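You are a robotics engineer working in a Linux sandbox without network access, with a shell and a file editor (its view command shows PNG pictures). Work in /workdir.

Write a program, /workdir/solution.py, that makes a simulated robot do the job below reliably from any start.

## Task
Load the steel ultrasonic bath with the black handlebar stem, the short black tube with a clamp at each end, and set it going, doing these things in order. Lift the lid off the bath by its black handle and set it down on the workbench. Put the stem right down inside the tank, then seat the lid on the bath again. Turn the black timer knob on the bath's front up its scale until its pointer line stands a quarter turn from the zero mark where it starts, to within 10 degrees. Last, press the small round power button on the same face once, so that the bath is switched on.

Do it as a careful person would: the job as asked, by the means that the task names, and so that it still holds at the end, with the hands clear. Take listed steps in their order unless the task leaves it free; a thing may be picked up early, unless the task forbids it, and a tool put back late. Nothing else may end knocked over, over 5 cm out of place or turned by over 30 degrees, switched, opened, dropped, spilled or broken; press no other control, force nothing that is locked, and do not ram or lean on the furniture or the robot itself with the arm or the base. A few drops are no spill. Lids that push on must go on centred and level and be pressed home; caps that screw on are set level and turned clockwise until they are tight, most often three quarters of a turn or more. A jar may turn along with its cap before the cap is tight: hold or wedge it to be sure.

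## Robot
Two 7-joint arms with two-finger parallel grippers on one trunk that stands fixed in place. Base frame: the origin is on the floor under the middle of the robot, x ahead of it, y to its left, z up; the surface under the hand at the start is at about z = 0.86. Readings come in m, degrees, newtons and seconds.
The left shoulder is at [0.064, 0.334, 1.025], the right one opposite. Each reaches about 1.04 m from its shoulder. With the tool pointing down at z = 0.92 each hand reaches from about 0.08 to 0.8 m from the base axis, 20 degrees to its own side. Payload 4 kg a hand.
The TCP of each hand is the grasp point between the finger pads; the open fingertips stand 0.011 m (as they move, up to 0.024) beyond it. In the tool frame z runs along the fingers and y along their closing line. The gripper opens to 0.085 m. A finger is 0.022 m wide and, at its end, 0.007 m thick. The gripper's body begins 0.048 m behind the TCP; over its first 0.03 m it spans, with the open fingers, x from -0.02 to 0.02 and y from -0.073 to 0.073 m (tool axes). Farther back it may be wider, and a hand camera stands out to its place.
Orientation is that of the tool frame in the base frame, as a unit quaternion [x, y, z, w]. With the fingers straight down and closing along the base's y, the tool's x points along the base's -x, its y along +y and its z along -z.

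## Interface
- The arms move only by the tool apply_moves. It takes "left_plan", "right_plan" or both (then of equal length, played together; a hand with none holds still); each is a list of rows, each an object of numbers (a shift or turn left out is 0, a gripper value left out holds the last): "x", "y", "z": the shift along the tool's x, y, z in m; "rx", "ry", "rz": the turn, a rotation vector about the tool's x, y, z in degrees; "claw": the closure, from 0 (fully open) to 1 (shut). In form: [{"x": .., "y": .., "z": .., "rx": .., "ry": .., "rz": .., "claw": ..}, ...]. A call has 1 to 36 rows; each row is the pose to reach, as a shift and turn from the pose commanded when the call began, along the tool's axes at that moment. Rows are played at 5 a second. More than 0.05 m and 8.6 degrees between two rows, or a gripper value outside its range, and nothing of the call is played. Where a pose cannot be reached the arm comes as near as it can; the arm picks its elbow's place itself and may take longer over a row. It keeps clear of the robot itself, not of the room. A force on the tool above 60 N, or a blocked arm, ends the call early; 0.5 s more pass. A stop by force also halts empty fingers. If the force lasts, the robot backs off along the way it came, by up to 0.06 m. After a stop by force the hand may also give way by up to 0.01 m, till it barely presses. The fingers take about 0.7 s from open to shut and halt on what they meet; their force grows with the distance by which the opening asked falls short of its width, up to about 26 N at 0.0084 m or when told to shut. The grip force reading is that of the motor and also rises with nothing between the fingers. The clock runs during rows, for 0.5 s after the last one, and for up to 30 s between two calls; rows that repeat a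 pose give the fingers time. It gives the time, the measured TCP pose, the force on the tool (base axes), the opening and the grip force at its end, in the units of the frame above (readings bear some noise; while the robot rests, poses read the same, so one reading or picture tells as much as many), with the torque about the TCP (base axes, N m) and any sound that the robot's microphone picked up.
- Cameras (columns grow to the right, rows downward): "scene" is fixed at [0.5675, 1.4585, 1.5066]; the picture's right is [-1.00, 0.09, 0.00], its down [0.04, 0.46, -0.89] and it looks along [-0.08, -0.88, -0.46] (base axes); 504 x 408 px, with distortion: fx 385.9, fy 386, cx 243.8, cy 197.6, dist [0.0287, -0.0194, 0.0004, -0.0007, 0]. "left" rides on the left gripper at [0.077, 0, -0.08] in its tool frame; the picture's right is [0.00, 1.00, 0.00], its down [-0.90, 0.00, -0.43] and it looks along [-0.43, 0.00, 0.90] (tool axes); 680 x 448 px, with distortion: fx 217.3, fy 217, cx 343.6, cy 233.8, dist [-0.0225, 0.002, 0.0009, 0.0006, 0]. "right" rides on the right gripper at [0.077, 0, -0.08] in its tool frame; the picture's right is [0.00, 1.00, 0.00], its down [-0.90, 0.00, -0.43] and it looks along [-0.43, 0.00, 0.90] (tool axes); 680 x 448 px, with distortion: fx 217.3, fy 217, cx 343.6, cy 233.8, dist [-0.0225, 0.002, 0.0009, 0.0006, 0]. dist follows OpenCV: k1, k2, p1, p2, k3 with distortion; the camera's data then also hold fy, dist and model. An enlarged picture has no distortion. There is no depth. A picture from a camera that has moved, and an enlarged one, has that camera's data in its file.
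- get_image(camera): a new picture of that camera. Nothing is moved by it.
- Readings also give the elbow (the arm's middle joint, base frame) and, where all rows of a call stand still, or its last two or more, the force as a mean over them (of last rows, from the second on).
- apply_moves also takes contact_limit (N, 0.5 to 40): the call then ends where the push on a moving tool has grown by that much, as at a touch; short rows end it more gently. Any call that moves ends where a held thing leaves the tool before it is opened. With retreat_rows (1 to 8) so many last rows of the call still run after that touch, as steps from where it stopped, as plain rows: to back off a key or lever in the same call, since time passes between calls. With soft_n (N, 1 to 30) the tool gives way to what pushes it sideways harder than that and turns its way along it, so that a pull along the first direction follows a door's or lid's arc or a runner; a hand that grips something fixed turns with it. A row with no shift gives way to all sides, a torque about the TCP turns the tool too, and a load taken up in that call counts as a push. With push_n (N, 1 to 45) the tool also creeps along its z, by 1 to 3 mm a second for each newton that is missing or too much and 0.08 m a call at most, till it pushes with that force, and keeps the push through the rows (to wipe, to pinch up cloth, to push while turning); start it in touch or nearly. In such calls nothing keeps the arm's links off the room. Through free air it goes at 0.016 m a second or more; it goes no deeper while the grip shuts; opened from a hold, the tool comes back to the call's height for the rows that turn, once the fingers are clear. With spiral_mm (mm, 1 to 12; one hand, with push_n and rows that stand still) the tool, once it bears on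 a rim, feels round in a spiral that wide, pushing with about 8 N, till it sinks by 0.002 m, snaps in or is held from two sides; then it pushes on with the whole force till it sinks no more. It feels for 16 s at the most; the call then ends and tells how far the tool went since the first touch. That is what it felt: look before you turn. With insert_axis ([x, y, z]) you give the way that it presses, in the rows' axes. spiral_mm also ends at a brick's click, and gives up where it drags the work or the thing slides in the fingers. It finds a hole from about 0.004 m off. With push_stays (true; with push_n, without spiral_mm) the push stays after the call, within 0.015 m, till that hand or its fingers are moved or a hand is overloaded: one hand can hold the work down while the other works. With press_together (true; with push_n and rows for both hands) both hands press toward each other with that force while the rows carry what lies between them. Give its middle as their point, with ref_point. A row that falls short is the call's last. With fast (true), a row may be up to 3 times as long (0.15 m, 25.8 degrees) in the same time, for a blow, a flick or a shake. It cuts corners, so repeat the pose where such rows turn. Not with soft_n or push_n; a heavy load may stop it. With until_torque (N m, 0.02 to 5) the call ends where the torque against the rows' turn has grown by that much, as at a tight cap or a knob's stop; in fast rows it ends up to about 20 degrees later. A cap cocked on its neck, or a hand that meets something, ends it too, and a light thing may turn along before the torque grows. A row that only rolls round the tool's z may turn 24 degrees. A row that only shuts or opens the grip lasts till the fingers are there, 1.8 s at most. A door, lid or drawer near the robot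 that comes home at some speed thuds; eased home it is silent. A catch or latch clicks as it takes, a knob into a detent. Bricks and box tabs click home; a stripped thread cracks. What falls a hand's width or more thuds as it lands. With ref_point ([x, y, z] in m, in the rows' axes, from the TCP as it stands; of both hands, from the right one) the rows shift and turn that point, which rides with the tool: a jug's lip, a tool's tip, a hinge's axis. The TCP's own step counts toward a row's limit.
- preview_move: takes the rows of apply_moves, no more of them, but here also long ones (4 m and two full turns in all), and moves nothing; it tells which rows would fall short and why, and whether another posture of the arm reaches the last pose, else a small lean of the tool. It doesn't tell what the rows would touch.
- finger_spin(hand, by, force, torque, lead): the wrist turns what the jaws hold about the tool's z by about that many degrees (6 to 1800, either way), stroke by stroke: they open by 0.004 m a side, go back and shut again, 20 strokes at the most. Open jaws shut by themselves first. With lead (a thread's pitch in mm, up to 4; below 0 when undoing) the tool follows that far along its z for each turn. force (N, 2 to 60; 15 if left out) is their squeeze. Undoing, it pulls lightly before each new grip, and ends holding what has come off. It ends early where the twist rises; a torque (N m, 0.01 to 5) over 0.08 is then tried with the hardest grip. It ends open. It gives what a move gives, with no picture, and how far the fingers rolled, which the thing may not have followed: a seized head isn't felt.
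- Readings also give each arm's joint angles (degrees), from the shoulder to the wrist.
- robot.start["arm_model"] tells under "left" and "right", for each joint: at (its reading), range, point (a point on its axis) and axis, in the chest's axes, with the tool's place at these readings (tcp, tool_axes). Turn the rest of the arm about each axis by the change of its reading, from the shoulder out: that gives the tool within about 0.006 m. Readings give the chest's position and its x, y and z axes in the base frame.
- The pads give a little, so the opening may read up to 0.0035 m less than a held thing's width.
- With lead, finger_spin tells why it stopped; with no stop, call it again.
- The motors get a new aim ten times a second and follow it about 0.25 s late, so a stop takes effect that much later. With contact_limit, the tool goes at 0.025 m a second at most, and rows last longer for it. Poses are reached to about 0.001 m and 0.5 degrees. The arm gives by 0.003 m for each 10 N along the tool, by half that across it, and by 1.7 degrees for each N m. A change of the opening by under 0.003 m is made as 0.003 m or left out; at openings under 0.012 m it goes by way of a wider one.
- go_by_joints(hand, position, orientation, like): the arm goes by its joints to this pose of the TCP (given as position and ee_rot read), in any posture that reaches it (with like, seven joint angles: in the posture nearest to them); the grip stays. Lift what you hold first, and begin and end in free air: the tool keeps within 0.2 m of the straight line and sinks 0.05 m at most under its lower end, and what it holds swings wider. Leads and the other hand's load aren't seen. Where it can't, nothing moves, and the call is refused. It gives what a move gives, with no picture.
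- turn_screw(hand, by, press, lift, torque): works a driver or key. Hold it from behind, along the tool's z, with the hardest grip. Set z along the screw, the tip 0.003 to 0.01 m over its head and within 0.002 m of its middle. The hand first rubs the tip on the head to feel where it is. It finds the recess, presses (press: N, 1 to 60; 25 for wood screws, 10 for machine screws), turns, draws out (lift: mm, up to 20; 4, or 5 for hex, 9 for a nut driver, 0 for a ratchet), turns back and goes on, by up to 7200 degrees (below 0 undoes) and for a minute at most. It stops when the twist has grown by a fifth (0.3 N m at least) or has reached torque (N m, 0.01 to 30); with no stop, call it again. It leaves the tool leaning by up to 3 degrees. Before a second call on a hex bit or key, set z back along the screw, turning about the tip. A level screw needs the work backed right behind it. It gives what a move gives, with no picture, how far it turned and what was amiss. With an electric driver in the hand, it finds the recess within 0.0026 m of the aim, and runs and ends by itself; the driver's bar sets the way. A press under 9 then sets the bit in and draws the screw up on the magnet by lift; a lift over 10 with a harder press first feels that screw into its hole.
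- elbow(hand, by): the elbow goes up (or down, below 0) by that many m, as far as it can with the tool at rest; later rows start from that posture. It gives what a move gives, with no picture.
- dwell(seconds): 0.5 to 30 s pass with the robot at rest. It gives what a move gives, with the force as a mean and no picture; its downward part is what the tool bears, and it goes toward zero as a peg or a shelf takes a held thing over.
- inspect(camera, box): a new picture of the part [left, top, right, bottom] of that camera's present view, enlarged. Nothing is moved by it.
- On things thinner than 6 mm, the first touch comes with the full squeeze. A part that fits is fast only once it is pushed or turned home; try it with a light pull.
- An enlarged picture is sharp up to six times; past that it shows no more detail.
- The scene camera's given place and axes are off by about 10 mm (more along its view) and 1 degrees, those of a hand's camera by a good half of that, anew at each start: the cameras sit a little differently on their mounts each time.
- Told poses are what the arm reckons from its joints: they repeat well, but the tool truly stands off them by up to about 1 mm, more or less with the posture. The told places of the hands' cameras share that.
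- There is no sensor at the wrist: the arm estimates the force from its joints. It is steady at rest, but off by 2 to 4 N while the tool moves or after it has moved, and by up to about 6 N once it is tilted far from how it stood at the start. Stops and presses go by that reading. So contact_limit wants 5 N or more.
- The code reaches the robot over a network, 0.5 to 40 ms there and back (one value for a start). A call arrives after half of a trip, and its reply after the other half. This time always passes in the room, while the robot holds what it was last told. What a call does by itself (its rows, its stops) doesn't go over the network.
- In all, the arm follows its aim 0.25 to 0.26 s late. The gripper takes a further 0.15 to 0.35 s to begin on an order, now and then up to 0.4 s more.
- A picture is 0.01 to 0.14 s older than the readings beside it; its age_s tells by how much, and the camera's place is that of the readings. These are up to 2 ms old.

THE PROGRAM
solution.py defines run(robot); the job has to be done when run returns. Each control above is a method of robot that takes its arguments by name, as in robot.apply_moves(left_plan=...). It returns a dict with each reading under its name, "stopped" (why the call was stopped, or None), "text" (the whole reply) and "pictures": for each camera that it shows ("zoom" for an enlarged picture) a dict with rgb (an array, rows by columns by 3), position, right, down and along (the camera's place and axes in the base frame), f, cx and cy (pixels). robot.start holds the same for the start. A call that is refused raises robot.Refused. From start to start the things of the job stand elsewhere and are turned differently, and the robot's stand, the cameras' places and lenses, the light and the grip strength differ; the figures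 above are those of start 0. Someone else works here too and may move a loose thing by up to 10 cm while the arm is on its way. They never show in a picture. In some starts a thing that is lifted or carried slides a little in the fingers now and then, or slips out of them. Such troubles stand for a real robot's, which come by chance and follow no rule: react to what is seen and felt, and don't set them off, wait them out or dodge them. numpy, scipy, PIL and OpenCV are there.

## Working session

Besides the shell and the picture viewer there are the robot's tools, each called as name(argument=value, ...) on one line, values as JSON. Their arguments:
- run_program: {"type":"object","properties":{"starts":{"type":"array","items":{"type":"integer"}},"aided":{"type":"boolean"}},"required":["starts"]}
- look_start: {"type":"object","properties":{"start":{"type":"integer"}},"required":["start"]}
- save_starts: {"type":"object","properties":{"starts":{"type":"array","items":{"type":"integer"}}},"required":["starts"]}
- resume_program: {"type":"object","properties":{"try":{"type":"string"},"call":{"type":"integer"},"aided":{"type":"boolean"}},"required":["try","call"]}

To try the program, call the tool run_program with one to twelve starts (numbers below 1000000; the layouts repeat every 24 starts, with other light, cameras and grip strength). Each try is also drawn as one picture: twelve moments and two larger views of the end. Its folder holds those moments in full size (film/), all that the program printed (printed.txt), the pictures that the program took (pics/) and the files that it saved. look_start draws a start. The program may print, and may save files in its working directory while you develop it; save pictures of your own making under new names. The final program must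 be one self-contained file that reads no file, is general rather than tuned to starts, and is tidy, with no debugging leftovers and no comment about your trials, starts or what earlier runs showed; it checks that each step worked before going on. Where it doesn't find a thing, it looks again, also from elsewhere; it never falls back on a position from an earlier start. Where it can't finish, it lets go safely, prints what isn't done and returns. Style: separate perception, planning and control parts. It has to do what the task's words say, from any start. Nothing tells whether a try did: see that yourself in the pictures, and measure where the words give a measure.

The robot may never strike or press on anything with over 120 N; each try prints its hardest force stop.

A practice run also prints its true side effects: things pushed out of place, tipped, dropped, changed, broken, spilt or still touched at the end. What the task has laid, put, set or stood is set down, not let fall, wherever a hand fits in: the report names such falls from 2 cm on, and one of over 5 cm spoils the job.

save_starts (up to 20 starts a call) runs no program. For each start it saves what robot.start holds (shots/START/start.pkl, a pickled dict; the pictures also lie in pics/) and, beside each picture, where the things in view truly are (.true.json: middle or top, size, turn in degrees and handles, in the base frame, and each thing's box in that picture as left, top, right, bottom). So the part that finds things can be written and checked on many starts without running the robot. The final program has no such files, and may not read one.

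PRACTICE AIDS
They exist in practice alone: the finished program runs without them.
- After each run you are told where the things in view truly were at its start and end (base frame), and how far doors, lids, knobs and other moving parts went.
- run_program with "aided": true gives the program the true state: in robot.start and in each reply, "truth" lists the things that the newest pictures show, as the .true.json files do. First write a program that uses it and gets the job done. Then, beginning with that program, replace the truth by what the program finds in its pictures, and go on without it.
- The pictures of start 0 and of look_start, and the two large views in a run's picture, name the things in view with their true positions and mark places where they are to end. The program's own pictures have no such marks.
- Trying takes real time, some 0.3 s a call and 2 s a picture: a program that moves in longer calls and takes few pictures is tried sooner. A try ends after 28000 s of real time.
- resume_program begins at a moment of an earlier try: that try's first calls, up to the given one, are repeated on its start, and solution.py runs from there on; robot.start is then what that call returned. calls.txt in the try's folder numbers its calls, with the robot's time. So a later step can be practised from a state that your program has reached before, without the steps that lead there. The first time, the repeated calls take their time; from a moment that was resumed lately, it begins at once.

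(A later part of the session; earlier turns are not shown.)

run_program(starts=[30,13,14,15,16,17,42,43,20,21,22,23])

```text
start 30: the program ran to its end; ended at 363 s after 196 calls; force stops 0; side effects: none; picture: runs/027_start30/film.png
truly, at the start (base frame, m): bath lid middle [0.74, 0.293, 1.056], turned -79.0 degrees; plywood workbench top [0.7, 0.95, 0.86], turned -90.0 degrees; handlebar stem middle [0.454, 0.48, 0.881], turned -14.0 degrees; ultrasonic bath middle [0.74, 0.293, 0.95], turned -80.0 degrees; ultrasonic bath timer knob middle [0.652, 0.242, 0.892], turned to 0.0 degrees (shut 0.0, open 270.0); thickness gauge plunger middle [0.45, 0.28, 1.01], slid to -0.0 (shut 0.0, open 0.03); feeler arm middle [0.601, 0.02, 1.025], turned to 105.0 degrees (shut -3.0, open 105.0); thickness gauge power button middle [0.431, 0.258, 0.955], slid to -0.0 (shut 0.0, open 0.003); run-out handwheel middle [0.418, 0.016, 0.895], turned to 60.0 degrees (shut 0.0, open 360.0); run-out zero button middle [0.57, -0.088, 0.96], slid to -0.0 (shut 0.0, open 0.003)
truly, at the end (base frame, m): bath lid middle [0.741, 0.294, 1.056], turned -80.0 degrees; plywood workbench top [0.7, 0.95, 0.86], turned -90.0 degrees; ultrasonic bath middle [0.741, 0.293, 0.95], turned -80.0 degrees; ultrasonic bath timer knob middle [0.652, 0.242, 0.892], turned to 90.1 degrees (shut 0.0, open 270.0); ultrasonic bath power button middle [0.669, 0.184, 0.886], slid to -0.0 (shut 0.0, open 0.002); feeler arm middle [0.601, 0.02, 1.025], turned to 105.0 degrees (shut -3.0, open 105.0); thickness gauge plunger middle [0.45, 0.28, 1.01], slid to -0.0 (shut 0.0, open 0.03); run-out handwheel middle [0.418, 0.016, 0.895], turned to 60.0 degrees (shut 0.0, open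 360.0); greasy sprocket middle [0.73, -0.07, 0.861], turned -90.0 degrees
truly, parts that move: ultrasonic bath timer knob turns from 0 (shut) to 270 (open) degrees: 0 at the start, 0 to 90.2 on the way, 90.1 at the end; thickness gauge plunger slides from 0 (shut) to 30 (open) mm: -0 at the start, -0 to -0 on the way, -0 at the end; feeler arm turns from -3 (shut) to 105 (open) degrees: 105 at the start, 105 to 105 on the way, 105 at the end; thickness gauge power button slides from 0 (shut) to 3 (open) mm: -0 at the start, -0 to -0 on the way, -0 at the end; run-out handwheel turns from 0 (shut) to 360 (open) degrees: 60 at the start, 60 to 60 on the way, 60 at the end; run-out zero button slides from 0 (shut) to 3 (open) mm: -0 at the start, -0 to -0 on the way, -0 at the end; ultrasonic bath power button slides from 0 (shut) to 2 (open) mm: -0 at the start, -0 to -0 on the way, -0 at the end; rags drawer slides from 0 (shut) to 360 (open) mm: 0 at the start, 0 to 0 on the way, 0 at the end
bath_is_on The job is done.

start 13: the program ran to its end; ended at 426 s after 223 calls; force stops 0; side effects: none; picture: runs/027_start13/film.png
truly, at the start (base frame, m): bath lid middle [0.845, -0.334, 1.056], turned -105.0 degrees; plywood workbench top [0.7, 0.35, 0.86], turned -90.0 degrees; handlebar stem middle [0.425, -0.13, 0.881], turned 29.0 degrees; ultrasonic bath middle [0.845, -0.334, 0.95], turned -105.0 degrees; ultrasonic bath timer knob middle [0.743, -0.342, 0.892], turned to 0.0 degrees (shut 0.0, open 270.0); ultrasonic bath power button middle [0.733, -0.402, 0.886], slid to -0.0 (shut 0.0, open 0.002); thickness gauge plunger middle [0.45, -0.32, 1.01], slid to -0.0 (shut 0.0, open 0.03); thickness gauge power button middle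 [0.43, -0.342, 0.955], slid to -0.0 (shut 0.0, open 0.003); nail brush middle [0.35, 0.25, 0.877], turned 0.0 degrees
truly, at the end (base frame, m): bath lid middle [0.844, -0.335, 1.056], turned -104.0 degrees; plywood workbench top [0.7, 0.35, 0.86], turned -90.0 degrees; handlebar stem middle [0.842, -0.374, 0.941], turned 108.0 degrees; ultrasonic bath middle [0.845, -0.334, 0.95], turned -105.0 degrees; ultrasonic bath timer knob middle [0.743, -0.342, 0.892], turned to 90.1 degrees (shut 0.0, open 270.0); ultrasonic bath power button middle [0.733, -0.402, 0.886], slid to -0.0 (shut 0.0, open 0.002); thickness gauge plunger middle [0.45, -0.32, 1.01], slid to -0.0 (shut 0.0, open 0.03); shock pump handle middle [1.05, -0.18, 1.102], slid to 0.0 (shut 0.0, open 0.09); thickness gauge power button middle [0.43, -0.342, 0.955], slid to -0.0 (shut 0.0, open 0.003); feeler arm middle [0.601, -0.58, 1.025], turned to 105.0 degrees (shut -3.0, open 105.0); glazed brake pad middle [0.45, 0.42, 0.862], turned -90.0 degrees; worn out brake pad middle [0.45, 0.35, 0.862], turned -90.0 degrees; spray bottle trigger middle [1.03, 0.009, 1.085], turned to -0.0 degrees (shut 0.0, open 20.0); nail brush middle [0.35, 0.25, 0.877], turned 0.0 degrees; sponge middle [0.55, 0.65, 0.876]
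truly, parts that move: ultrasonic bath timer knob turns from 0 (shut) to 270 (open) degrees: 0 at the start, 0 to 92.3 on the way, 90.1 at the end; ultrasonic bath power button slides from 0 (shut) to 2 (open) mm: -0 at the start, -0 to -0 on the way, -0 at the end; thickness gauge plunger slides from 0 (shut) to 30 (open) mm: -0 at the start, -0 to -0 on the way, -0 at the end; thickness gauge power button slides from 0 (shut) to 3 (open) mm: -0 at the start, -0 to -0 on the way, -0 at the end; feeler arm turns from -3 (shut) to 105 (open) degrees: 105 at the start, 105 to 105 on the way, 105 at the end; run-out handwheel turns from 0 (shut) to 360 (open) degrees: 60 at the start, 60 to 60 on the way, 60 at the end; run-out zero button slides from 0 (shut) to 3 (open) mm: -0 at the start, -0 to -0 on the way, -0 at the end; rotors drawer slides from 0 (shut) to 360 (open) mm: 0 at the start, 0 to 0 on the way, 0 at the end
take_off_lid Trouble: the held thing has slipped out.
take_off_lid Trouble: the held thing has slipped out.
take_off_lid Trouble: the held thing has slipped out.
bath_is_on The job is done.

start 14: the program ran to its end; ended at 428 s after 243 calls; force stops 0; side effects: none; picture: runs/027_start14/film.png
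truly, at the start (base frame, m): bath lid middle [0.694, -0.481, 1.056], turned -129.0 degrees; plywood workbench top [0.65, 0.2, 0.86], turned -90.0 degrees; handlebar stem middle [0.271, -0.315, 0.881], turned -148.0 degrees; ultrasonic bath middle [0.694, -0.481, 0.95], turned -129.0 degrees; ultrasonic bath timer knob middle [0.597, -0.447, 0.892], turned to 0.0 degrees (shut 0.0, open 270.0); thickness gauge plunger middle [0.4, -0.47, 1.01], slid to -0.0 (shut 0.0, open 0.03); glazed brake pad middle [0.4, 0.27, 0.862], turned -90.0 degrees; worn out brake pad middle [0.4, 0.2, 0.862], turned -90.0 degrees; thickness gauge power button middle [0.38, -0.492, 0.955], slid to -0.0 (shut 0.0, open 0.003); sponge middle [0.5, 0.5, 0.876]; nail brush middle [0.3, 0.1, 0.877], turned 0.0 degrees; brake rotor middle [0.568, 0.217, 0.861], turned -90.0 degrees; brake pad box middle [0.65, 0.352, 0.87], turned -90.0 degrees; flap of the pad box marked OPENED middle [0.68, 0.352, 0.879], turned to 86.0 degrees (shut 0.0, open 150.0); brake pad spring middle [0.708, 0.297, 0.862], turned -90.0 degrees; brake pad box middle [0.724, 0.432, 0.87], turned -89.0 degrees
truly, at the end (base frame, m): bath lid middle [0.694, -0.482, 1.056], turned -128.0 degrees; plywood workbench top [0.65, 0.2, 0.86], turned -90.0 degrees; ultrasonic bath middle [0.694, -0.481, 0.95], turned -129.0 degrees; ultrasonic bath timer knob middle [0.597, -0.447, 0.892], turned to 90.3 degrees (shut 0.0, open 270.0); ultrasonic bath power button middle [0.564, -0.498, 0.886], slid to -0.0 (shut 0.0, open 0.002); thickness gauge plunger middle [0.4, -0.47, 1.01], slid to -0.0 (shut 0.0, open 0.03); feeler arm middle [0.551, -0.73, 1.025], turned to 105.0 degrees (shut -3.0, open 105.0); sponge middle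 [0.5, 0.5, 0.876]; shock pump handle middle [1.0, -0.33, 1.102], slid to 0.0 (shut 0.0, open 0.09); glazed brake pad middle [0.4, 0.27, 0.862], turned -90.0 degrees
truly, parts that move: ultrasonic bath timer knob turns from 0 (shut) to 270 (open) degrees: 0 at the start, 0 to 90.3 on the way, 90.3 at the end; thickness gauge plunger slides from 0 (shut) to 30 (open) mm: -0 at the start, -0 to -0 on the way, -0 at the end; thickness gauge power button slides from 0 (shut) to 3 (open) mm: -0 at the start, -0 to -0 on the way, -0 at the end; flap of the pad box marked OPENED turns from 0 (shut) to 150 (open) degrees: 86 at the start, 86 to 86 on the way, 86 at the end; feeler arm turns from -3 (shut) to 105 (open) degrees: 105 at the start, 105 to 105 on the way, 105 at the end; run-out handwheel turns from 0 (shut) to 360 (open) degrees: 60 at the start, 60 to 60 on the way, 60 at the end; run-out zero button slides from 0 (shut) to 3 (open) mm: -0 at the start, -0 to -0 on the way, -0 at the end; ultrasonic bath power button slides from 0 (shut) to 2 (open) mm: -0 at the start, -0 to -0 on the way, -0 at the end
press_button Trouble: the arm has no way to the button.
press_button Trouble: the arm has no way to the button.
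press_button Trouble: the arm has no way to the button.
press_button Trouble: the arm has no way to the button.
press_button Trouble: the arm has no way to the button.
press_button Trouble: the arm has no way to the button.
press_button Trouble: the arm has no way to the button.
press_button Trouble: the arm has no way to the button.
press_button Trouble: the arm has no way to the button.
press_button Trouble: the arm has no way to the button.
bath_is_on Not done: switching the bath on.

start 15: the program ran to its end; ended at 401 s after 204 calls; force stops 0; side effects: handlebar stem was let fall 3 cm into its place; picture: runs/027_start15/film.png
truly, at the start (base frame, m): bath lid middle [0.733, -0.337, 1.056], turned -108.0 degrees; plywood workbench top [0.65, 0.4, 0.86], turned -90.0 degrees; handlebar stem middle [0.365, -0.114, 0.881], turned -24.0 degrees; ultrasonic bath middle [0.733, -0.337, 0.95], turned -108.0 degrees; ultrasonic bath timer knob middle [0.631, -0.34, 0.892], turned to 0.0 degrees (shut 0.0, open 270.0); ultrasonic bath power button middle [0.619, -0.4, 0.886], slid to -0.0 (shut 0.0, open 0.002); thickness gauge plunger middle [0.4, -0.27, 1.01], slid to -0.0 (shut 0.0, open 0.03); thickness gauge power button middle [0.38, -0.292, 0.955], slid to -0.0 (shut 0.0, open 0.003); nail brush middle [0.3, 0.3, 0.877], turned 0.0 degrees; feeler arm middle [0.551, -0.53, 1.025], turned to 105.0 degrees (shut -3.0, open 105.0); brake rotor middle [0.566, 0.225, 0.861], turned -90.0 degrees
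truly, at the end (base frame, m): bath lid middle [0.734, -0.334, 1.056], turned -107.0 degrees; plywood workbench top [0.65, 0.4, 0.86], turned -90.0 degrees; handlebar stem middle [0.738, -0.332, 0.941], turned -104.0 degrees; ultrasonic bath middle [0.733, -0.337, 0.95], turned -108.0 degrees; ultrasonic bath timer knob middle [0.631, -0.34, 0.892], turned to 89.7 degrees (shut 0.0, open 270.0); ultrasonic bath power button middle [0.619, -0.399, 0.886], slid to -0.0 (shut 0.0, open 0.002); feeler arm middle [0.551, -0.53, 1.025], turned to 105.0 degrees (shut -3.0, open 105.0); thickness gauge plunger middle [0.4, -0.27, 1.01], slid to -0.0 (shut 0.0, open 0.03); thickness gauge power button middle [0.38, -0.292, 0.955], slid to -0.0 (shut 0.0, open 0.003); run-out zero button middle [0.52, -0.638, 0.96], slid to -0.0 (shut 0.0, open 0.003); glazed brake pad middle [0.4, 0.47, 0.862], turned -90.0 degrees; worn out brake pad middle [0.4, 0.4, 0.862], turned -90.0 degrees; run-out handwheel middle [0.367, -0.534, 0.895], turned to 60.0 degrees (shut 0.0, open 360.0); nail brush middle [0.3, 0.3, 0.877], turned 0.0 degrees; greasy sprocket middle [0.68, -0.62, 0.861], turned -90.0 degrees; sponge middle [0.5, 0.7, 0.876]
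truly, parts that move: ultrasonic bath timer knob turns from 0 (shut) to 270 (open) degrees: 0 at the start, 0 to 90.1 on the way, 89.7 at the end; ultrasonic bath power button slides from 0 (shut) to 2 (open) mm: -0 at the start, -0 to -0 on the way, -0 at the end; thickness gauge plunger slides from 0 (shut) to 30 (open) mm: -0 at the start, -0 to -0 on the way, -0 at the end; thickness gauge power button slides from 0 (shut) to 3 (open) mm: -0 at the start, -0 to -0 on the way, -0 at the end; feeler arm turns from -3 (shut) to 105 (open) degrees: 105 at the start, 105 to 105 on the way, 105 at the end; run-out handwheel turns from 0 (shut) to 360 (open) degrees: 60 at the start, 60 to 60 on the way, 60 at the end; run-out zero button slides from 0 (shut) to 3 (open) mm: -0 at the start, -0 to -0 on the way, -0 at the end; shock pump handle slides from 0 (shut) to 90 (open) mm: 0 at the start, 0 to 0 on the way, 0 at the end
bath_is_on The job is done.

start 16: the program ran to its end; ended at 395 s after 192 calls; force stops 0; side effects: none; picture: runs/027_start16/film.png
truly, at the start (base frame, m): bath lid middle [0.77, -0.33, 1.056], turned -122.0 degrees; plywood workbench top [0.65, 0.4, 0.86], turned -90.0 degrees; handlebar stem middle [0.4, -0.142, 0.881], turned 46.0 degrees; ultrasonic bath middle [0.77, -0.33, 0.95], turned -122.0 degrees; ultrasonic bath timer knob middle [0.67, -0.308, 0.892], turned to 0.0 degrees (shut 0.0, open 270.0); ultrasonic bath power button middle [0.644, -0.363, 0.886], slid to -0.0 (shut 0.0, open 0.002); thickness gauge plunger middle [0.4, -0.27, 1.01], slid to -0.0 (shut 0.0, open 0.03); thickness gauge power button middle [0.38, -0.292, 0.955], slid to -0.0 (shut 0.0, open 0.003); nail brush middle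 [0.3, 0.3, 0.877], turned 0.0 degrees; feeler arm middle [0.551, -0.53, 1.025], turned to 105.0 degrees (shut -3.0, open 105.0)
truly, at the end (base frame, m): bath lid middle [0.771, -0.332, 1.056], turned -121.0 degrees; plywood workbench top [0.65, 0.4, 0.86], turned -90.0 degrees; handlebar stem middle [0.758, -0.342, 0.941], turned 75.0 degrees; ultrasonic bath middle [0.77, -0.331, 0.95], turned -122.0 degrees; ultrasonic bath timer knob middle [0.67, -0.308, 0.892], turned to 90.3 degrees (shut 0.0, open 270.0); ultrasonic bath power button middle [0.643, -0.363, 0.886], slid to -0.0 (shut 0.0, open 0.002); thickness gauge plunger middle [0.4, -0.27, 1.01], slid to -0.0 (shut 0.0, open 0.03); feeler arm middle [0.551, -0.53, 1.025], turned to 105.0 degrees (shut -3.0, open 105.0); thickness gauge power button middle [0.38, -0.292, 0.955], slid to -0.0 (shut 0.0, open 0.003); glazed brake pad middle [0.4, 0.47, 0.862], turned -90.0 degrees; worn out brake pad middle [0.4, 0.4, 0.862], turned -90.0 degrees; nail brush middle [0.3, 0.3, 0.877], turned 0.0 degrees; run-out zero button middle [0.52, -0.638, 0.96], slid to -0.0 (shut 0.0, open 0.003); shock pump handle middle [1.0, -0.13, 1.102], slid to 0.0 (shut 0.0, open 0.09); sponge middle [0.5, 0.7, 0.876]
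truly, parts that move: ultrasonic bath timer knob turns from 0 (shut) to 270 (open) degrees: 0 at the start, 0 to 91.5 on the way, 90.3 at the end; ultrasonic bath power button slides from 0 (shut) to 2 (open) mm: -0 at the start, -0 to -0 on the way, -0 at the end; thickness gauge plunger slides from 0 (shut) to 30 (open) mm: -0 at the start, -0 to -0 on the way, -0 at the end; thickness gauge power button slides from 0 (shut) to 3 (open) mm: -0 at the start, -0 to -0 on the way, -0 at the end; feeler arm turns from -3 (shut) to 105 (open) degrees: 105 at the start, 105 to 105 on the way, 105 at the end; run-out handwheel turns from 0 (shut) to 360 (open) degrees: 60 at the start, 60 to 60 on the way, 60 at the end; run-out zero button slides from 0 (shut) to 3 (open) mm: -0 at the start, -0 to -0 on the way, -0 at the end; rotors drawer slides from 0 (shut) to 360 (open) mm: 0 at the start, 0 to 0 on the way, 0 at the end
take_off_lid Trouble: the held thing has slipped out.
bath_is_on The job is done.

start 17: the program ran to its end; ended at 391 s after 183 calls; force stops 0; side effects: none; picture: runs/027_start17/film.png
truly, at the start (base frame, m): bath lid middle [0.747, -0.285, 1.056], turned -88.0 degrees; plywood workbench top [0.7, 0.45, 0.86], turned -90.0 degrees; handlebar stem middle [0.394, -0.084, 0.881], turned -113.0 degrees; ultrasonic bath middle [0.747, -0.285, 0.95], turned -88.0 degrees; ultrasonic bath timer knob middle [0.652, -0.322, 0.892], turned to 0.0 degrees (shut 0.0, open 270.0); ultrasonic bath power button middle [0.66, -0.382, 0.886], slid to -0.0 (shut 0.0, open 0.002); thickness gauge plunger middle [0.45, -0.22, 1.01], slid to -0.0 (shut 0.0, open 0.03); thickness gauge power button middle [0.43, -0.242, 0.955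], slid to -0.0 (shut 0.0, open 0.003); run-out handwheel middle [0.417, -0.484, 0.895], turned to 60.0 degrees (shut 0.0, open 360.0); feeler arm middle [0.601, -0.48, 1.025], turned to 105.0 degrees (shut -3.0, open 105.0)
truly, at the end (base frame, m): bath lid middle [0.75, -0.285, 1.056], turned -88.0 degrees; plywood workbench top [0.7, 0.45, 0.86], turned -90.0 degrees; handlebar stem middle [0.757, -0.273, 0.941], turned -120.0 degrees; ultrasonic bath middle [0.747, -0.285, 0.95], turned -88.0 degrees; ultrasonic bath timer knob middle [0.652, -0.322, 0.892], turned to 90.2 degrees (shut 0.0, open 270.0); ultrasonic bath power button middle [0.66, -0.383, 0.886], slid to -0.0 (shut 0.0, open 0.002); feeler arm middle [0.601, -0.48, 1.025], turned to 105.0 degrees (shut -3.0, open 105.0); thickness gauge plunger middle [0.45, -0.22, 1.01], slid to -0.0 (shut 0.0, open 0.03); thickness gauge power button middle [0.43, -0.242, 0.955], slid to -0.0 (shut 0.0, open 0.003); run-out zero button middle [0.57, -0.588, 0.96], slid to -0.0 (shut 0.0, open 0.003); nail brush middle [0.35, 0.35, 0.877], turned 0.0 degrees; glazed brake pad middle [0.45, 0.52, 0.862], turned -90.0 degrees; worn out brake pad middle [0.45, 0.45, 0.862], turned -90.0 degrees; run-out handwheel middle [0.417, -0.484, 0.895], turned to 60.0 degrees (shut 0.0, open 360.0); greasy sprocket middle [0.73, -0.57, 0.861], turned -90.0 degrees
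truly, parts that move: ultrasonic bath timer knob turns from 0 (shut) to 270 (open) degrees: 0 at the start, 0 to 90.2 on the way, 90.2 at the end; ultrasonic bath power button slides from 0 (shut) to 2 (open) mm: -0 at the start, -0 to -0 on the way, -0 at the end; thickness gauge plunger slides from 0 (shut) to 30 (open) mm: -0 at the start, -0 to -0 on the way, -0 at the end; thickness gauge power button slides from 0 (shut) to 3 (open) mm: -0 at the start, -0 to -0 on the way, -0 at the end; run-out handwheel turns from 0 (shut) to 360 (open) degrees: 60 at the start, 60 to 60 on the way, 60 at the end; feeler arm turns from -3 (shut) to 105 (open) degrees: 105 at the start, 105 to 105 on the way, 105 at the end; run-out zero button slides from 0 (shut) to 3 (open) mm: -0 at the start, -0 to -0 on the way, -0 at the end; shock pump handle slides from 0 (shut) to 90 (open) mm: 0 at the start, 0 to 0 on the way, 0 at the end
bath_is_on The job is done.

start 42: the program ran to its end; ended at 345 s after 155 calls; force stops 0; side effects: none; picture: runs/027_start42/film.png
truly, at the start (base frame, m): bath lid middle [0.771, -0.241, 1.056], turned -89.0 degrees; plywood workbench top [0.65, 0.35, 0.86], turned -90.0 degrees; handlebar stem middle [0.355, -0.118, 0.881], turned -79.0 degrees; ultrasonic bath middle [0.771, -0.241, 0.95], turned -89.0 degrees; ultrasonic bath timer knob middle [0.675, -0.276, 0.892], turned to 0.0 degrees (shut 0.0, open 270.0); ultrasonic bath power button middle [0.682, -0.337, 0.886], slid to -0.0 (shut 0.0, open 0.002); thickness gauge plunger middle [0.4, -0.32, 1.01], slid to -0.0 (shut 0.0, open 0.03); thickness gauge power button middle [0.38, -0.342, 0.955], slid to -0.0 (shut 0.0, open 0.003); nail brush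 middle [0.3, 0.25, 0.877], turned 0.0 degrees; brake rotor middle [0.566, 0.175, 0.861], turned -90.0 degrees
truly, at the end (base frame, m): bath lid middle [0.771, -0.242, 1.056], turned -89.0 degrees; plywood workbench top [0.65, 0.35, 0.86], turned -90.0 degrees; handlebar stem middle [0.777, -0.234, 0.941], turned -126.0 degrees; ultrasonic bath middle [0.771, -0.241, 0.95], turned -89.0 degrees; ultrasonic bath timer knob middle [0.675, -0.276, 0.892], turned to 90.3 degrees (shut 0.0, open 270.0); ultrasonic bath power button middle [0.682, -0.337, 0.886], slid to -0.0 (shut 0.0, open 0.002); thickness gauge plunger middle [0.4, -0.32, 1.01], slid to -0.0 (shut 0.0, open 0.03); thickness gauge power button middle [0.38, -0.342, 0.955], slid to -0.0 (shut 0.0, open 0.003); glazed brake pad middle [0.4, 0.42, 0.862], turned -90.0 degrees; shock pump handle middle [1.0, -0.18, 1.102], slid to 0.0 (shut 0.0, open 0.09); worn out brake pad middle [0.4, 0.35, 0.862], turned -90.0 degrees; feeler arm middle [0.551, -0.58, 1.025], turned to 105.0 degrees (shut -3.0, open 105.0); sponge middle [0.5, 0.65, 0.876]; nail brush middle [0.3, 0.25, 0.877], turned 0.0 degrees; spray bottle trigger middle [0.98, 0.009, 1.085], turned to -0.0 degrees (shut 0.0, open 20.0)
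truly, parts that move: ultrasonic bath timer knob turns from 0 (shut) to 270 (open) degrees: 0 at the start, 0 to 90.4 on the way, 90.3 at the end; ultrasonic bath power button slides from 0 (shut) to 2 (open) mm: -0 at the start, -0 to -0 on the way, -0 at the end; thickness gauge plunger slides from 0 (shut) to 30 (open) mm: -0 at the start, -0 to -0 on the way, -0 at the end; thickness gauge power button slides from 0 (shut) to 3 (open) mm: -0 at the start, -0 to -0 on the way, -0 at the end; feeler arm turns from -3 (shut) to 105 (open) degrees: 105 at the start, 105 to 105 on the way, 105 at the end; run-out handwheel turns from 0 (shut) to 360 (open) degrees: 60 at the start, 60 to 60 on the way, 60 at the end; run-out zero button slides from 0 (shut) to 3 (open) mm: -0 at the start, -0 to -0 on the way, -0 at the end; rotors drawer slides from 0 (shut) to 360 (open) mm: 0 at the start, 0 to 0 on the way, 0 at the end
take_off_lid Trouble: the held thing has slipped out.
bath_is_on The job is done.

start 43: the program ran to its end; ended at 412 s after 251 calls; force stops 0; side effects: none; picture: runs/027_start43/film.png
truly, at the start (base frame, m): bath lid middle [0.667, -0.297, 1.056], turned -92.0 degrees; plywood workbench top [0.65, 0.45, 0.86], turned -90.0 degrees; handlebar stem middle [0.319, -0.028, 0.881], turned -110.0 degrees; ultrasonic bath middle [0.668, -0.297, 0.95], turned -92.0 degrees; ultrasonic bath timer knob middle [0.571, -0.327, 0.892], turned to 0.0 degrees (shut 0.0, open 270.0); ultrasonic bath power button middle [0.574, -0.388, 0.886], slid to -0.0 (shut 0.0, open 0.002); thickness gauge plunger middle [0.4, -0.22, 1.01], slid to -0.0 (shut 0.0, open 0.03); thickness gauge power button middle [0.38, -0.242,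 0.955], slid to -0.0 (shut 0.0, open 0.003); feeler arm middle [0.551, -0.48, 1.025], turned to 105.0 degrees (shut -3.0, open 105.0); run-out handwheel middle [0.367, -0.484, 0.895], turned to 60.0 degrees (shut 0.0, open 360.0); run-out zero button middle [0.52, -0.588, 0.96], slid to -0.0 (shut 0.0, open 0.003)
truly, at the end (base frame, m): bath lid middle [0.669, -0.297, 1.056], turned -92.0 degrees; plywood workbench top [0.65, 0.45, 0.86], turned -90.0 degrees; handlebar stem middle [0.665, -0.294, 0.941], turned -92.0 degrees; ultrasonic bath middle [0.668, -0.297, 0.95], turned -92.0 degrees; ultrasonic bath timer knob middle [0.571, -0.327, 0.892], turned to 0.0 degrees (shut 0.0, open 270.0); ultrasonic bath power button middle [0.574, -0.388, 0.886], slid to -0.0 (shut 0.0, open 0.002); feeler arm middle [0.551, -0.48, 1.025], turned to 105.0 degrees (shut -3.0, open 105.0); thickness gauge plunger middle [0.4, -0.22, 1.01], slid to -0.0 (shut 0.0, open 0.03); thickness gauge power button middle [0.38, -0.242, 0.955], slid to -0.0 (shut 0.0, open 0.003); run-out zero button middle [0.52, -0.588, 0.96], slid to -0.0 (shut 0.0, open 0.003); run-out handwheel middle [0.367, -0.484, 0.895], turned to 60.0 degrees (shut 0.0, open 360.0); glazed brake pad middle [0.4, 0.52, 0.862], turned -90.0 degrees; worn out brake pad middle [0.4, 0.45, 0.862], turned -90.0 degrees; nail brush middle [0.3, 0.35, 0.877], turned 0.0 degrees; greasy sprocket middle [0.68, -0.57, 0.861], turned -90.0 degrees
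truly, parts that move: ultrasonic bath timer knob turns from 0 (shut) to 270 (open) degrees: 0 at the start, 0 to 0 on the way, 0 at the end; ultrasonic bath power button slides from 0 (shut) to 2 (open) mm: -0 at the start, -0 to -0 on the way, -0 at the end; thickness gauge plunger slides from 0 (shut) to 30 (open) mm: -0 at the start, -0 to -0 on the way, -0 at the end; thickness gauge power button slides from 0 (shut) to 3 (open) mm: -0 at the start, -0 to -0 on the way, -0 at the end; feeler arm turns from -3 (shut) to 105 (open) degrees: 105 at the start, 105 to 105 on the way, 105 at the end; run-out handwheel turns from 0 (shut) to 360 (open) degrees: 60 at the start, 60 to 60 on the way, 60 at the end; run-out zero button slides from 0 (shut) to 3 (open) mm: -0 at the start, -0 to -0 on the way, -0 at the end; rags drawer slides from 0 (shut) to 360 (open) mm: 0 at the start, 0 to 0 on the way, 0 at the end
load_stem Trouble: the held thing has slipped out.
load_stem Trouble: something is in the way.
turn_knob Trouble: the arm has no way to the knob.
turn_knob Trouble: the arm has no way to the knob.
turn_knob Trouble: the arm has no way to the knob.
turn_knob Trouble: the arm has no way to the knob.
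turn_knob Trouble: the arm has no way to the knob.
turn_knob Trouble: the arm has no way to the knob.
turn_knob Trouble: the arm has no way to the knob.
turn_knob Trouble: the arm has no way to the knob.
turn_knob Trouble: the arm has no way to the knob.
turn_knob Trouble: the arm has no way to the knob.
timer_is_set Not done: setting the timer, switching the bath on.

start 20: the program ran to its end; ended at 398 s after 194 calls; force stops 0; side effects: none; picture: runs/027_start20/film.png
truly, at the start (base frame, m): bath lid middle [0.795, -0.237, 1.056], turned -84.0 degrees; plywood workbench top [0.65, 0.4, 0.86], turned -90.0 degrees; handlebar stem middle [0.322, -0.127, 0.881], turned -23.0 degrees; ultrasonic bath middle [0.795, -0.237, 0.95], turned -84.0 degrees; ultrasonic bath timer knob middle [0.703, -0.281, 0.892], turned to 0.0 degrees (shut 0.0, open 270.0); ultrasonic bath power button middle [0.716, -0.341, 0.886], slid to -0.0 (shut 0.0, open 0.002); thickness gauge plunger middle [0.4, -0.27, 1.01], slid to -0.0 (shut 0.0, open 0.03); thickness gauge power button middle [0.38, -0.292, 0.955], slid to -0.0 (shut 0.0, open 0.003); nail brush middle [0.3, 0.3, 0.877], turned 0.0 degrees; feeler arm middle [0.551, -0.53, 1.025], turned to 105.0 degrees (shut -3.0, open 105.0)
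truly, at the end (base frame, m): bath lid middle [0.795, -0.238, 1.056], turned -83.0 degrees; plywood workbench top [0.65, 0.4, 0.86], turned -90.0 degrees; handlebar stem middle [0.799, -0.205, 0.941], turned -110.0 degrees; ultrasonic bath middle [0.795, -0.237, 0.95], turned -84.0 degrees; ultrasonic bath timer knob middle [0.703, -0.281, 0.892], turned to 89.5 degrees (shut 0.0, open 270.0); ultrasonic bath power button middle [0.716, -0.341, 0.886], slid to -0.0 (shut 0.0, open 0.002); thickness gauge plunger middle [0.4, -0.27, 1.01], slid to -0.0 (shut 0.0, open 0.03); thickness gauge power button middle [0.38, -0.292, 0.955], slid to -0.0 (shut 0.0, open 0.003); feeler arm middle [0.551, -0.53, 1.025], turned to 105.0 degrees (shut -3.0, open 105.0); glazed brake pad middle [0.4, 0.47, 0.862], turned -90.0 degrees; worn out brake pad middle [0.4, 0.4, 0.862], turned -90.0 degrees; shock pump handle middle [1.0, -0.13, 1.102], slid to 0.0 (shut 0.0, open 0.09); nail brush middle [0.3, 0.3, 0.877], turned 0.0 degrees; sponge middle [0.5, 0.7, 0.876]
truly, parts that move: ultrasonic bath timer knob turns from 0 (shut) to 270 (open) degrees: 0 at the start, 0 to 90.2 on the way, 89.5 at the end; ultrasonic bath power button slides from 0 (shut) to 2 (open) mm: -0 at the start, -0 to -0 on the way, -0 at the end; thickness gauge plunger slides from 0 (shut) to 30 (open) mm: -0 at the start, -0 to -0 on the way, -0 at the end; thickness gauge power button slides from 0 (shut) to 3 (open) mm: -0 at the start, -0 to -0 on the way, -0 at the end; feeler arm turns from -3 (shut) to 105 (open) degrees: 105 at the start, 105 to 105 on the way, 105 at the end; run-out handwheel turns from 0 (shut) to 360 (open) degrees: 60 at the start, 60 to 60 on the way, 60 at the end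; run-out zero button slides from 0 (shut) to 3 (open) mm: -0 at the start, -0 to -0 on the way, -0 at the end; spray bottle trigger turns from 0 (shut) to 20 (open) degrees: -0 at the start, -0 to -0 on the way, -0 at the end
load_stem Trouble: the held thing has slipped out.
bath_is_on The job is done.

start 21: the program ran to its end; ended at 348 s after 172 calls; force stops 0; side effects: none; picture: runs/027_start21/film.png
truly, at the start (base frame, m): bath lid middle [0.806, -0.166, 1.056], turned -129.0 degrees; plywood workbench top [0.7, 0.4, 0.86], turned -90.0 degrees; handlebar stem middle [0.387, -0.069, 0.881], turned -33.0 degrees; ultrasonic bath middle [0.806, -0.166, 0.95], turned -129.0 degrees; ultrasonic bath timer knob middle [0.71, -0.131, 0.892], turned to 0.0 degrees (shut 0.0, open 270.0); thickness gauge plunger middle [0.45, -0.27, 1.01], slid to -0.0 (shut 0.0, open 0.03); thickness gauge power button middle [0.43, -0.292, 0.955], slid to -0.0 (shut 0.0, open 0.003); nail brush middle [0.35, 0.3, 0.877], turned 0.0 degrees
truly, at the end (base frame, m): bath lid middle [0.806, -0.166, 1.056], turned -129.0 degrees; plywood workbench top [0.7, 0.4, 0.86], turned -90.0 degrees; handlebar stem middle [0.816, -0.16, 0.941], turned -114.0 degrees; ultrasonic bath middle [0.806, -0.166, 0.95], turned -129.0 degrees; ultrasonic bath timer knob middle [0.71, -0.131, 0.892], turned to 89.6 degrees (shut 0.0, open 270.0); ultrasonic bath power button middle [0.676, -0.182, 0.886], slid to -0.0 (shut 0.0, open 0.002); thickness gauge plunger middle [0.45, -0.27, 1.01], slid to -0.0 (shut 0.0, open 0.03); shock pump handle middle [1.05, -0.13, 1.102], slid to 0.0 (shut 0.0, open 0.09); glazed brake pad middle [0.45, 0.47, 0.862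], turned -90.0 degrees; thickness gauge power button middle [0.43, -0.292, 0.955], slid to -0.0 (shut 0.0, open 0.003); spray bottle trigger middle [1.03, 0.059, 1.085], turned to -0.0 degrees (shut 0.0, open 20.0); worn out brake pad middle [0.45, 0.4, 0.862], turned -90.0 degrees; nail brush middle [0.35, 0.3, 0.877], turned 0.0 degrees; spray bottle middle [1.03, 0.022, 0.995], turned -90.0 degrees
truly, parts that move: ultrasonic bath timer knob turns from 0 (shut) to 270 (open) degrees: 0 at the start, 0 to 89.6 on the way, 89.6 at the end; thickness gauge plunger slides from 0 (shut) to 30 (open) mm: -0 at the start, -0 to -0 on the way, -0 at the end; thickness gauge power button slides from 0 (shut) to 3 (open) mm: -0 at the start, -0 to -0 on the way, -0 at the end; feeler arm turns from -3 (shut) to 105 (open) degrees: 105 at the start, 105 to 105 on the way, 105 at the end; run-out handwheel turns from 0 (shut) to 360 (open) degrees: 60 at the start, 60 to 60 on the way, 60 at the end; ultrasonic bath power button slides from 0 (shut) to 2 (open) mm: -0 at the start, -0 to -0 on the way, -0 at the end; run-out zero button slides from 0 (shut) to 3 (open) mm: -0 at the start, -0 to -0 on the way, -0 at the end; shock pump handle slides from 0 (shut) to 90 (open) mm: 0 at the start, 0 to 0 on the way, 0 at the end
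bath_is_on The job is done.

start 22: the program ran to its end; ended at 362 s after 168 calls; force stops 0; side effects: none; picture: runs/027_start22/film.png
truly, at the start (base frame, m): bath lid middle [0.826, -0.293, 1.056], turned -94.0 degrees; plywood workbench top [0.65, 0.35, 0.86], turned -90.0 degrees; handlebar stem middle [0.402, -0.189, 0.881], turned 37.0 degrees; ultrasonic bath middle [0.826, -0.293, 0.95], turned -94.0 degrees; ultrasonic bath timer knob middle [0.727, -0.319, 0.892], turned to 0.0 degrees (shut 0.0, open 270.0); ultrasonic bath power button middle [0.729, -0.38, 0.886], slid to -0.0 (shut 0.0, open 0.002); thickness gauge plunger middle [0.4, -0.32, 1.01], slid to -0.0 (shut 0.0, open 0.03); thickness gauge power button middle [0.38, -0.342, 0.955], slid to -0.0 (shut 0.0, open 0.003); nail brush middle [0.3, 0.25, 0.877], turned 0.0 degrees; brake rotor middle [0.566, 0.175, 0.861], turned -90.0 degrees
truly, at the end (base frame, m): bath lid middle [0.824, -0.293, 1.056], turned -93.0 degrees; plywood workbench top [0.65, 0.35, 0.86], turned -90.0 degrees; handlebar stem middle [0.837, -0.285, 0.941], turned 62.0 degrees; ultrasonic bath middle [0.826, -0.293, 0.95], turned -94.0 degrees; ultrasonic bath timer knob middle [0.727, -0.319, 0.892], turned to 90.2 degrees (shut 0.0, open 270.0); ultrasonic bath power button middle [0.729, -0.381, 0.886], slid to -0.0 (shut 0.0, open 0.002); feeler arm middle [0.551, -0.58, 1.025], turned to 105.0 degrees (shut -3.0, open 105.0); thickness gauge plunger middle [0.4, -0.32, 1.01], slid to -0.0 (shut 0.0, open 0.03); thickness gauge power button middle [0.38, -0.342, 0.955], slid to -0.0 (shut 0.0, open 0.003); glazed brake pad middle [0.4, 0.42, 0.862], turned -90.0 degrees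; shock pump handle middle [1.0, -0.18, 1.102], slid to 0.0 (shut 0.0, open 0.09); worn out brake pad middle [0.4, 0.35, 0.862], turned -90.0 degrees; run-out zero button middle [0.52, -0.688, 0.96], slid to -0.0 (shut 0.0, open 0.003); sponge middle [0.5, 0.65, 0.876]; nail brush middle [0.3, 0.25, 0.877], turned 0.0 degrees; wire brush middle [1.053, -0.519, 1.334], turned 0.0 degrees
truly, parts that move: ultrasonic bath timer knob turns from 0 (shut) to 270 (open) degrees: 0 at the start, 0 to 90.2 on the way, 90.2 at the end; ultrasonic bath power button slides from 0 (shut) to 2 (open) mm: -0 at the start, -0 to -0 on the way, -0 at the end; thickness gauge plunger slides from 0 (shut) to 30 (open) mm: -0 at the start, -0 to -0 on the way, -0 at the end; thickness gauge power button slides from 0 (shut) to 3 (open) mm: -0 at the start, -0 to -0 on the way, -0 at the end; feeler arm turns from -3 (shut) to 105 (open) degrees: 105 at the start, 105 to 105 on the way, 105 at the end; run-out zero button slides from 0 (shut) to 3 (open) mm: -0 at the start, -0 to -0 on the way, -0 at the end; run-out handwheel turns from 0 (shut) to 360 (open) degrees: 60 at the start, 60 to 60 on the way, 60 at the end; rotors drawer slides from 0 (shut) to 360 (open) mm: 0 at the start, 0 to 0 on the way, 0 at the end
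bath_is_on The job is done.

start 23: the program ran to its end; ended at 222 s after 108 calls; force stops 0; side effects: none; picture: runs/027_start23/film.png
truly, at the start (base frame, m): bath lid middle [0.804, -0.289, 1.056], turned -116.0 degrees; plywood workbench top [0.7, 0.35, 0.86], turned -90.0 degrees; handlebar stem middle [0.393, -0.079, 0.881], turned -164.0 degrees; ultrasonic bath middle [0.804, -0.289, 0.95], turned -116.0 degrees; ultrasonic bath timer knob middle [0.702, -0.278, 0.892], turned to 0.0 degrees (shut 0.0, open 270.0); ultrasonic bath power button middle [0.681, -0.335, 0.886], slid to -0.0 (shut 0.0, open 0.002); thickness gauge plunger middle [0.45, -0.32, 1.01], slid to -0.0 (shut 0.0, open 0.03); thickness gauge power button middle [0.43, -0.342, 0.955], slid to -0.0 (shut 0.0, open 0.003); nail brush middle [0.35, 0.25, 0.877], turned 0.0 degrees
truly, at the end (base frame, m): bath lid middle [0.623, -0.127, 0.876], turned -115.0 degrees; plywood workbench top [0.7, 0.35, 0.86], turned -90.0 degrees; handlebar stem middle [0.393, -0.079, 0.881], turned -164.0 degrees; ultrasonic bath middle [0.804, -0.289, 0.95], turned -116.0 degrees; ultrasonic bath timer knob middle [0.702, -0.278, 0.892], turned to 0.0 degrees (shut 0.0, open 270.0); ultrasonic bath power button middle [0.681, -0.335, 0.886], slid to -0.0 (shut 0.0, open 0.002); thickness gauge plunger middle [0.45, -0.32, 1.01], slid to -0.0 (shut 0.0, open 0.03); thickness gauge power button middle [0.43, -0.342, 0.955], slid to -0.0 (shut 0.0, open 0.003); glazed brake pad middle [0.45, 0.42, 0.862], turned -90.0 degrees; worn out brake pad middle [0.45, 0.35, 0.862], turned -90.0 degrees; nail brush middle [0.35, 0.25, 0.877], turned 0.0 degrees; sponge middle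 [0.55, 0.65, 0.876]
truly, parts that move: ultrasonic bath timer knob turns from 0 (shut) to 270 (open) degrees: 0 at the start, 0 to 0 on the way, 0 at the end; ultrasonic bath power button slides from 0 (shut) to 2 (open) mm: -0 at the start, -0 to -0 on the way, -0 at the end; thickness gauge plunger slides from 0 (shut) to 30 (open) mm: -0 at the start, -0 to -0 on the way, -0 at the end; thickness gauge power button slides from 0 (shut) to 3 (open) mm: -0 at the start, -0 to -0 on the way, -0 at the end; feeler arm turns from -3 (shut) to 105 (open) degrees: 105 at the start, 105 to 105 on the way, 105 at the end; run-out handwheel turns from 0 (shut) to 360 (open) degrees: 60 at the start, 60 to 60 on the way, 60 at the end; run-out zero button slides from 0 (shut) to 3 (open) mm: -0 at the start, -0 to -0 on the way, -0 at the end; shock pump handle slides from 0 (shut) to 90 (open) mm: 0 at the start, 0 to 0 on the way, 0 at the end
load_stem Trouble: the arm has no way to carry the stem.
load_stem Trouble: the arm has no way to carry the stem.
load_stem Trouble: the arm has no way to carry the stem.
load_stem Trouble: the arm has no way to carry the stem.
load_stem Trouble: the arm has no way to carry the stem.
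load_stem Trouble: the arm has no way to carry the stem.
load_stem Trouble: the arm has no way to carry the stem.
load_stem Trouble: the arm has no way to carry the stem.
load_stem Trouble: the arm has no way to carry the stem.
load_stem Trouble: the arm has no way to carry the stem.
stem_is_in Not done: putting the stem into the tank, seating the lid, setting the timer, switching the bath on.
```

```bash
cd /workdir; echo == 14; grep -n -A14 -m1 "STEP press_button" runs/027_start14/notes.txt | cut -c1-260; echo == 43; grep -n -A12 -m1 "STEP turn_knob" runs/027_start43/notes.txt | cut -c1-260; echo == 23; grep -n -B12 -A10 -m1 "STEP load_stem" runs/027_start23/notes.txt | cut -c1-260; echo == 15;  grep -n -A22 -m1 "STEP load_stem" runs/027_start15/notes.txt | cut -c1-260
```

```text
== 14
129:STEP press_button 326.4 calls 162
130-PRINT Trouble: the arm has no way to the button.
131-STEP bath_is_on 331.3 calls 164
132-    way to look: 158 ways, merit -5.6, end [ 579.  -405.3 1007.6] y141.8 t135.0 [-14.  -1.  -7.  97.   5.  38. 153.] 
133-  picture 30 t=337.3 by views
134-  picture 31 t=337.3 by read_panel
135-    fit_edges 1.00 [ 695.4 -479.9  860. ] y-127.6 t0.0  moved [-1.7  0.8  0. ] y0.8 t0.0
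136-    pointer_angle 91.34893228467547
137-    display_is_lit False
138-  -> False
139-STEP press_button 337.3 calls 170
140-PRINT Trouble: the arm has no way to the button.
141-STEP bath_is_on 341.2 calls 172
142-    way to look: 158 ways, merit -5.6, end [ 579.  -405.3 1007.6] y141.8 t135.0 [-10.  -1.  -4.  98.   4.  38. 153.] 
143-  picture 32 t=347.3 by views
== 43
147:STEP turn_knob 328.7 calls 170
148-PRINT Trouble: the arm has no way to the knob.
149-STEP timer_is_set 331.9 calls 172
150-    way to look: 61 ways, merit -15.2, end [ 516.2 -338.9 1070.2] y155.3 t135.0 [ 36. -14.  31. 106.  11.  40. 154.] 
151-  picture 35 t=336.5 by views
152-  picture 36 t=336.5 by read_panel
153-    fit_edges 0.95 [ 668.3 -295.   860.2] y-91.2 t0.0  moved [-0.9 -0.5  0. ] y1.2 t0.0
154-    pointer_angle 0.2667664621299082
155-    display_is_lit False
156-  -> False
157-STEP turn_knob 336.5 calls 178
158-PRINT Trouble: the arm has no way to the knob.
159-STEP timer_is_set 339.8 calls 180
== 23
37-    way to look: 194 ways, merit -7.0, end [ 615.2 -200.  1131.4] y80.8 t165.0 [  6.  27. -12.  47.   4.  91.  64.] 
38-  picture 13 t=110.0 by views
39-    search_lid 0.89 [ 622.2 -125.5  860.5] y-114.7 t0.0  
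40-    search_lid 0.14 [ 855.2 -207.3 1040.5] y-20.8 t0.0  
41-  -> True
42-STEP stem_is_in 110.0 calls 52
43-    way to look: 228 ways, merit -6.9, end [ 405.4 -150.9 1131.4] y98.1 t165.0 [25. -0.  0. 82. -3. 83. 72.] 
44-  picture 14 t=117.4 by views
45-    search_stem 0.83 [391.2 -77.2 881.5] y-164.0 t0.0 0.031 
46-    search_stem 0.00 [0. 0. 0.] y0.0 t0.0  
47-    search_stem 0.00 [0. 0. 0.] y0.0 t0.0  
48-  -> False
49:STEP load_stem 117.4 calls 57
50-PRINT Trouble: the arm has no way to carry the stem.
51-STEP stem_is_in 124.4 calls 58
52-    way to look: 228 ways, merit -6.4, end [ 405.  -150.8 1131.4] y98.2 t165.0 [25. -0.  0. 82. -3. 84. 72.] 
53-  picture 15 t=127.6 by views
54-    search_stem 0.81 [391.1 -77.  881.5] y-163.8 t0.0 0.031 
55-    search_stem 0.00 [0. 0. 0.] y0.0 t0.0  
56-    search_stem 0.00 [0. 0. 0.] y0.0 t0.0  
57-  -> False
58-STEP load_stem 127.6 calls 62
59-PRINT Trouble: the arm has no way to carry the stem.
== 15
49:STEP load_stem 115.3 calls 57
50-    way to carry the stem: 19 ways, merit -51.3, end [ 748.9 -307.5  998.3] y-105.8 t172.6 [ 53.   2. -14.  84.  25.  95. -89.] grip [-41.4   0.    7.3] y0.0 t155.0 0.056 low [  0.9   5.3 110.4] y2.9 t31.9
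51-  picture 15 t=139.5 by watch
52-    fit_stem 0.84 [ 366.8 -112.9  881. ] y-23.1 t0.0 0.031 moved [-1.4 -0.7  0. ] y0.1 t0.0
53-  picture 16 t=141.0 by watch
54-    fit_stem 0.84 [ 366.8 -113.1  881. ] y-23.1 t0.0 0.031 moved [ 0.1 -0.1  0. ] y0.0 t0.0
55-    felt: left [-0.5 -0.1  0.5] [-0.6 -0.6  0.6]
56-    pinch 0.0307 [-0.5 -0.2  1.7]
57-  picture 17 t=147.7 by check_held_stem
58-    fit_held_stem 0.99 [ 366.7 -114.   951.1] y-23.0 t0.7 0.031 moved [-0.1 -0.9 -0.4] y0.0 t0.6
59-  picture 18 t=153.4 by load_stem
60-    fit_edges 0.89 [ 734.7 -335.9  860. ] y-107.3 t0.0  moved [ 0.8 -1.9  0. ] y-0.1 t0.0
61-    stop (call 74) stopped in row 7 (right hand): the force on the tool changed by as much as was asked; the commanded pose now lies on the row's line, as far along as t
62-    felt: left [ -0.3  -1.3 -11.7] [ 0.6  1.1 -0.8]
63-    felt: left [ 0.4 -0.8 -0.8] [0.  0.9 4.6]
64-    lowered: above the planned end by -7.2 [0.  0.9 4.6] [-0.39  0.12  0.16]
65-  -> None
66-STEP stem_is_in 171.0 calls 79
67-    way to look: 144 ways, merit -8.2, end [ 701.1 -260.1 1128.5] y-61.4 t165.0 [  9.  39.   8.  25.  -5. 101. -65.] 
68-  picture 19 t=182.2 by views
69-    search_stem 0.44 [ 660.4 -499.1  881. ] y-19.7 t0.0 0.031 
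70-    search_stem 0.78 [ 740.1 -332.5  941. ] y-104.4 t0.0 0.031 
71-    search_stem 0.43 [ 853.1 -225.6 1061. ] y97.2 t0.0 0.031 
```

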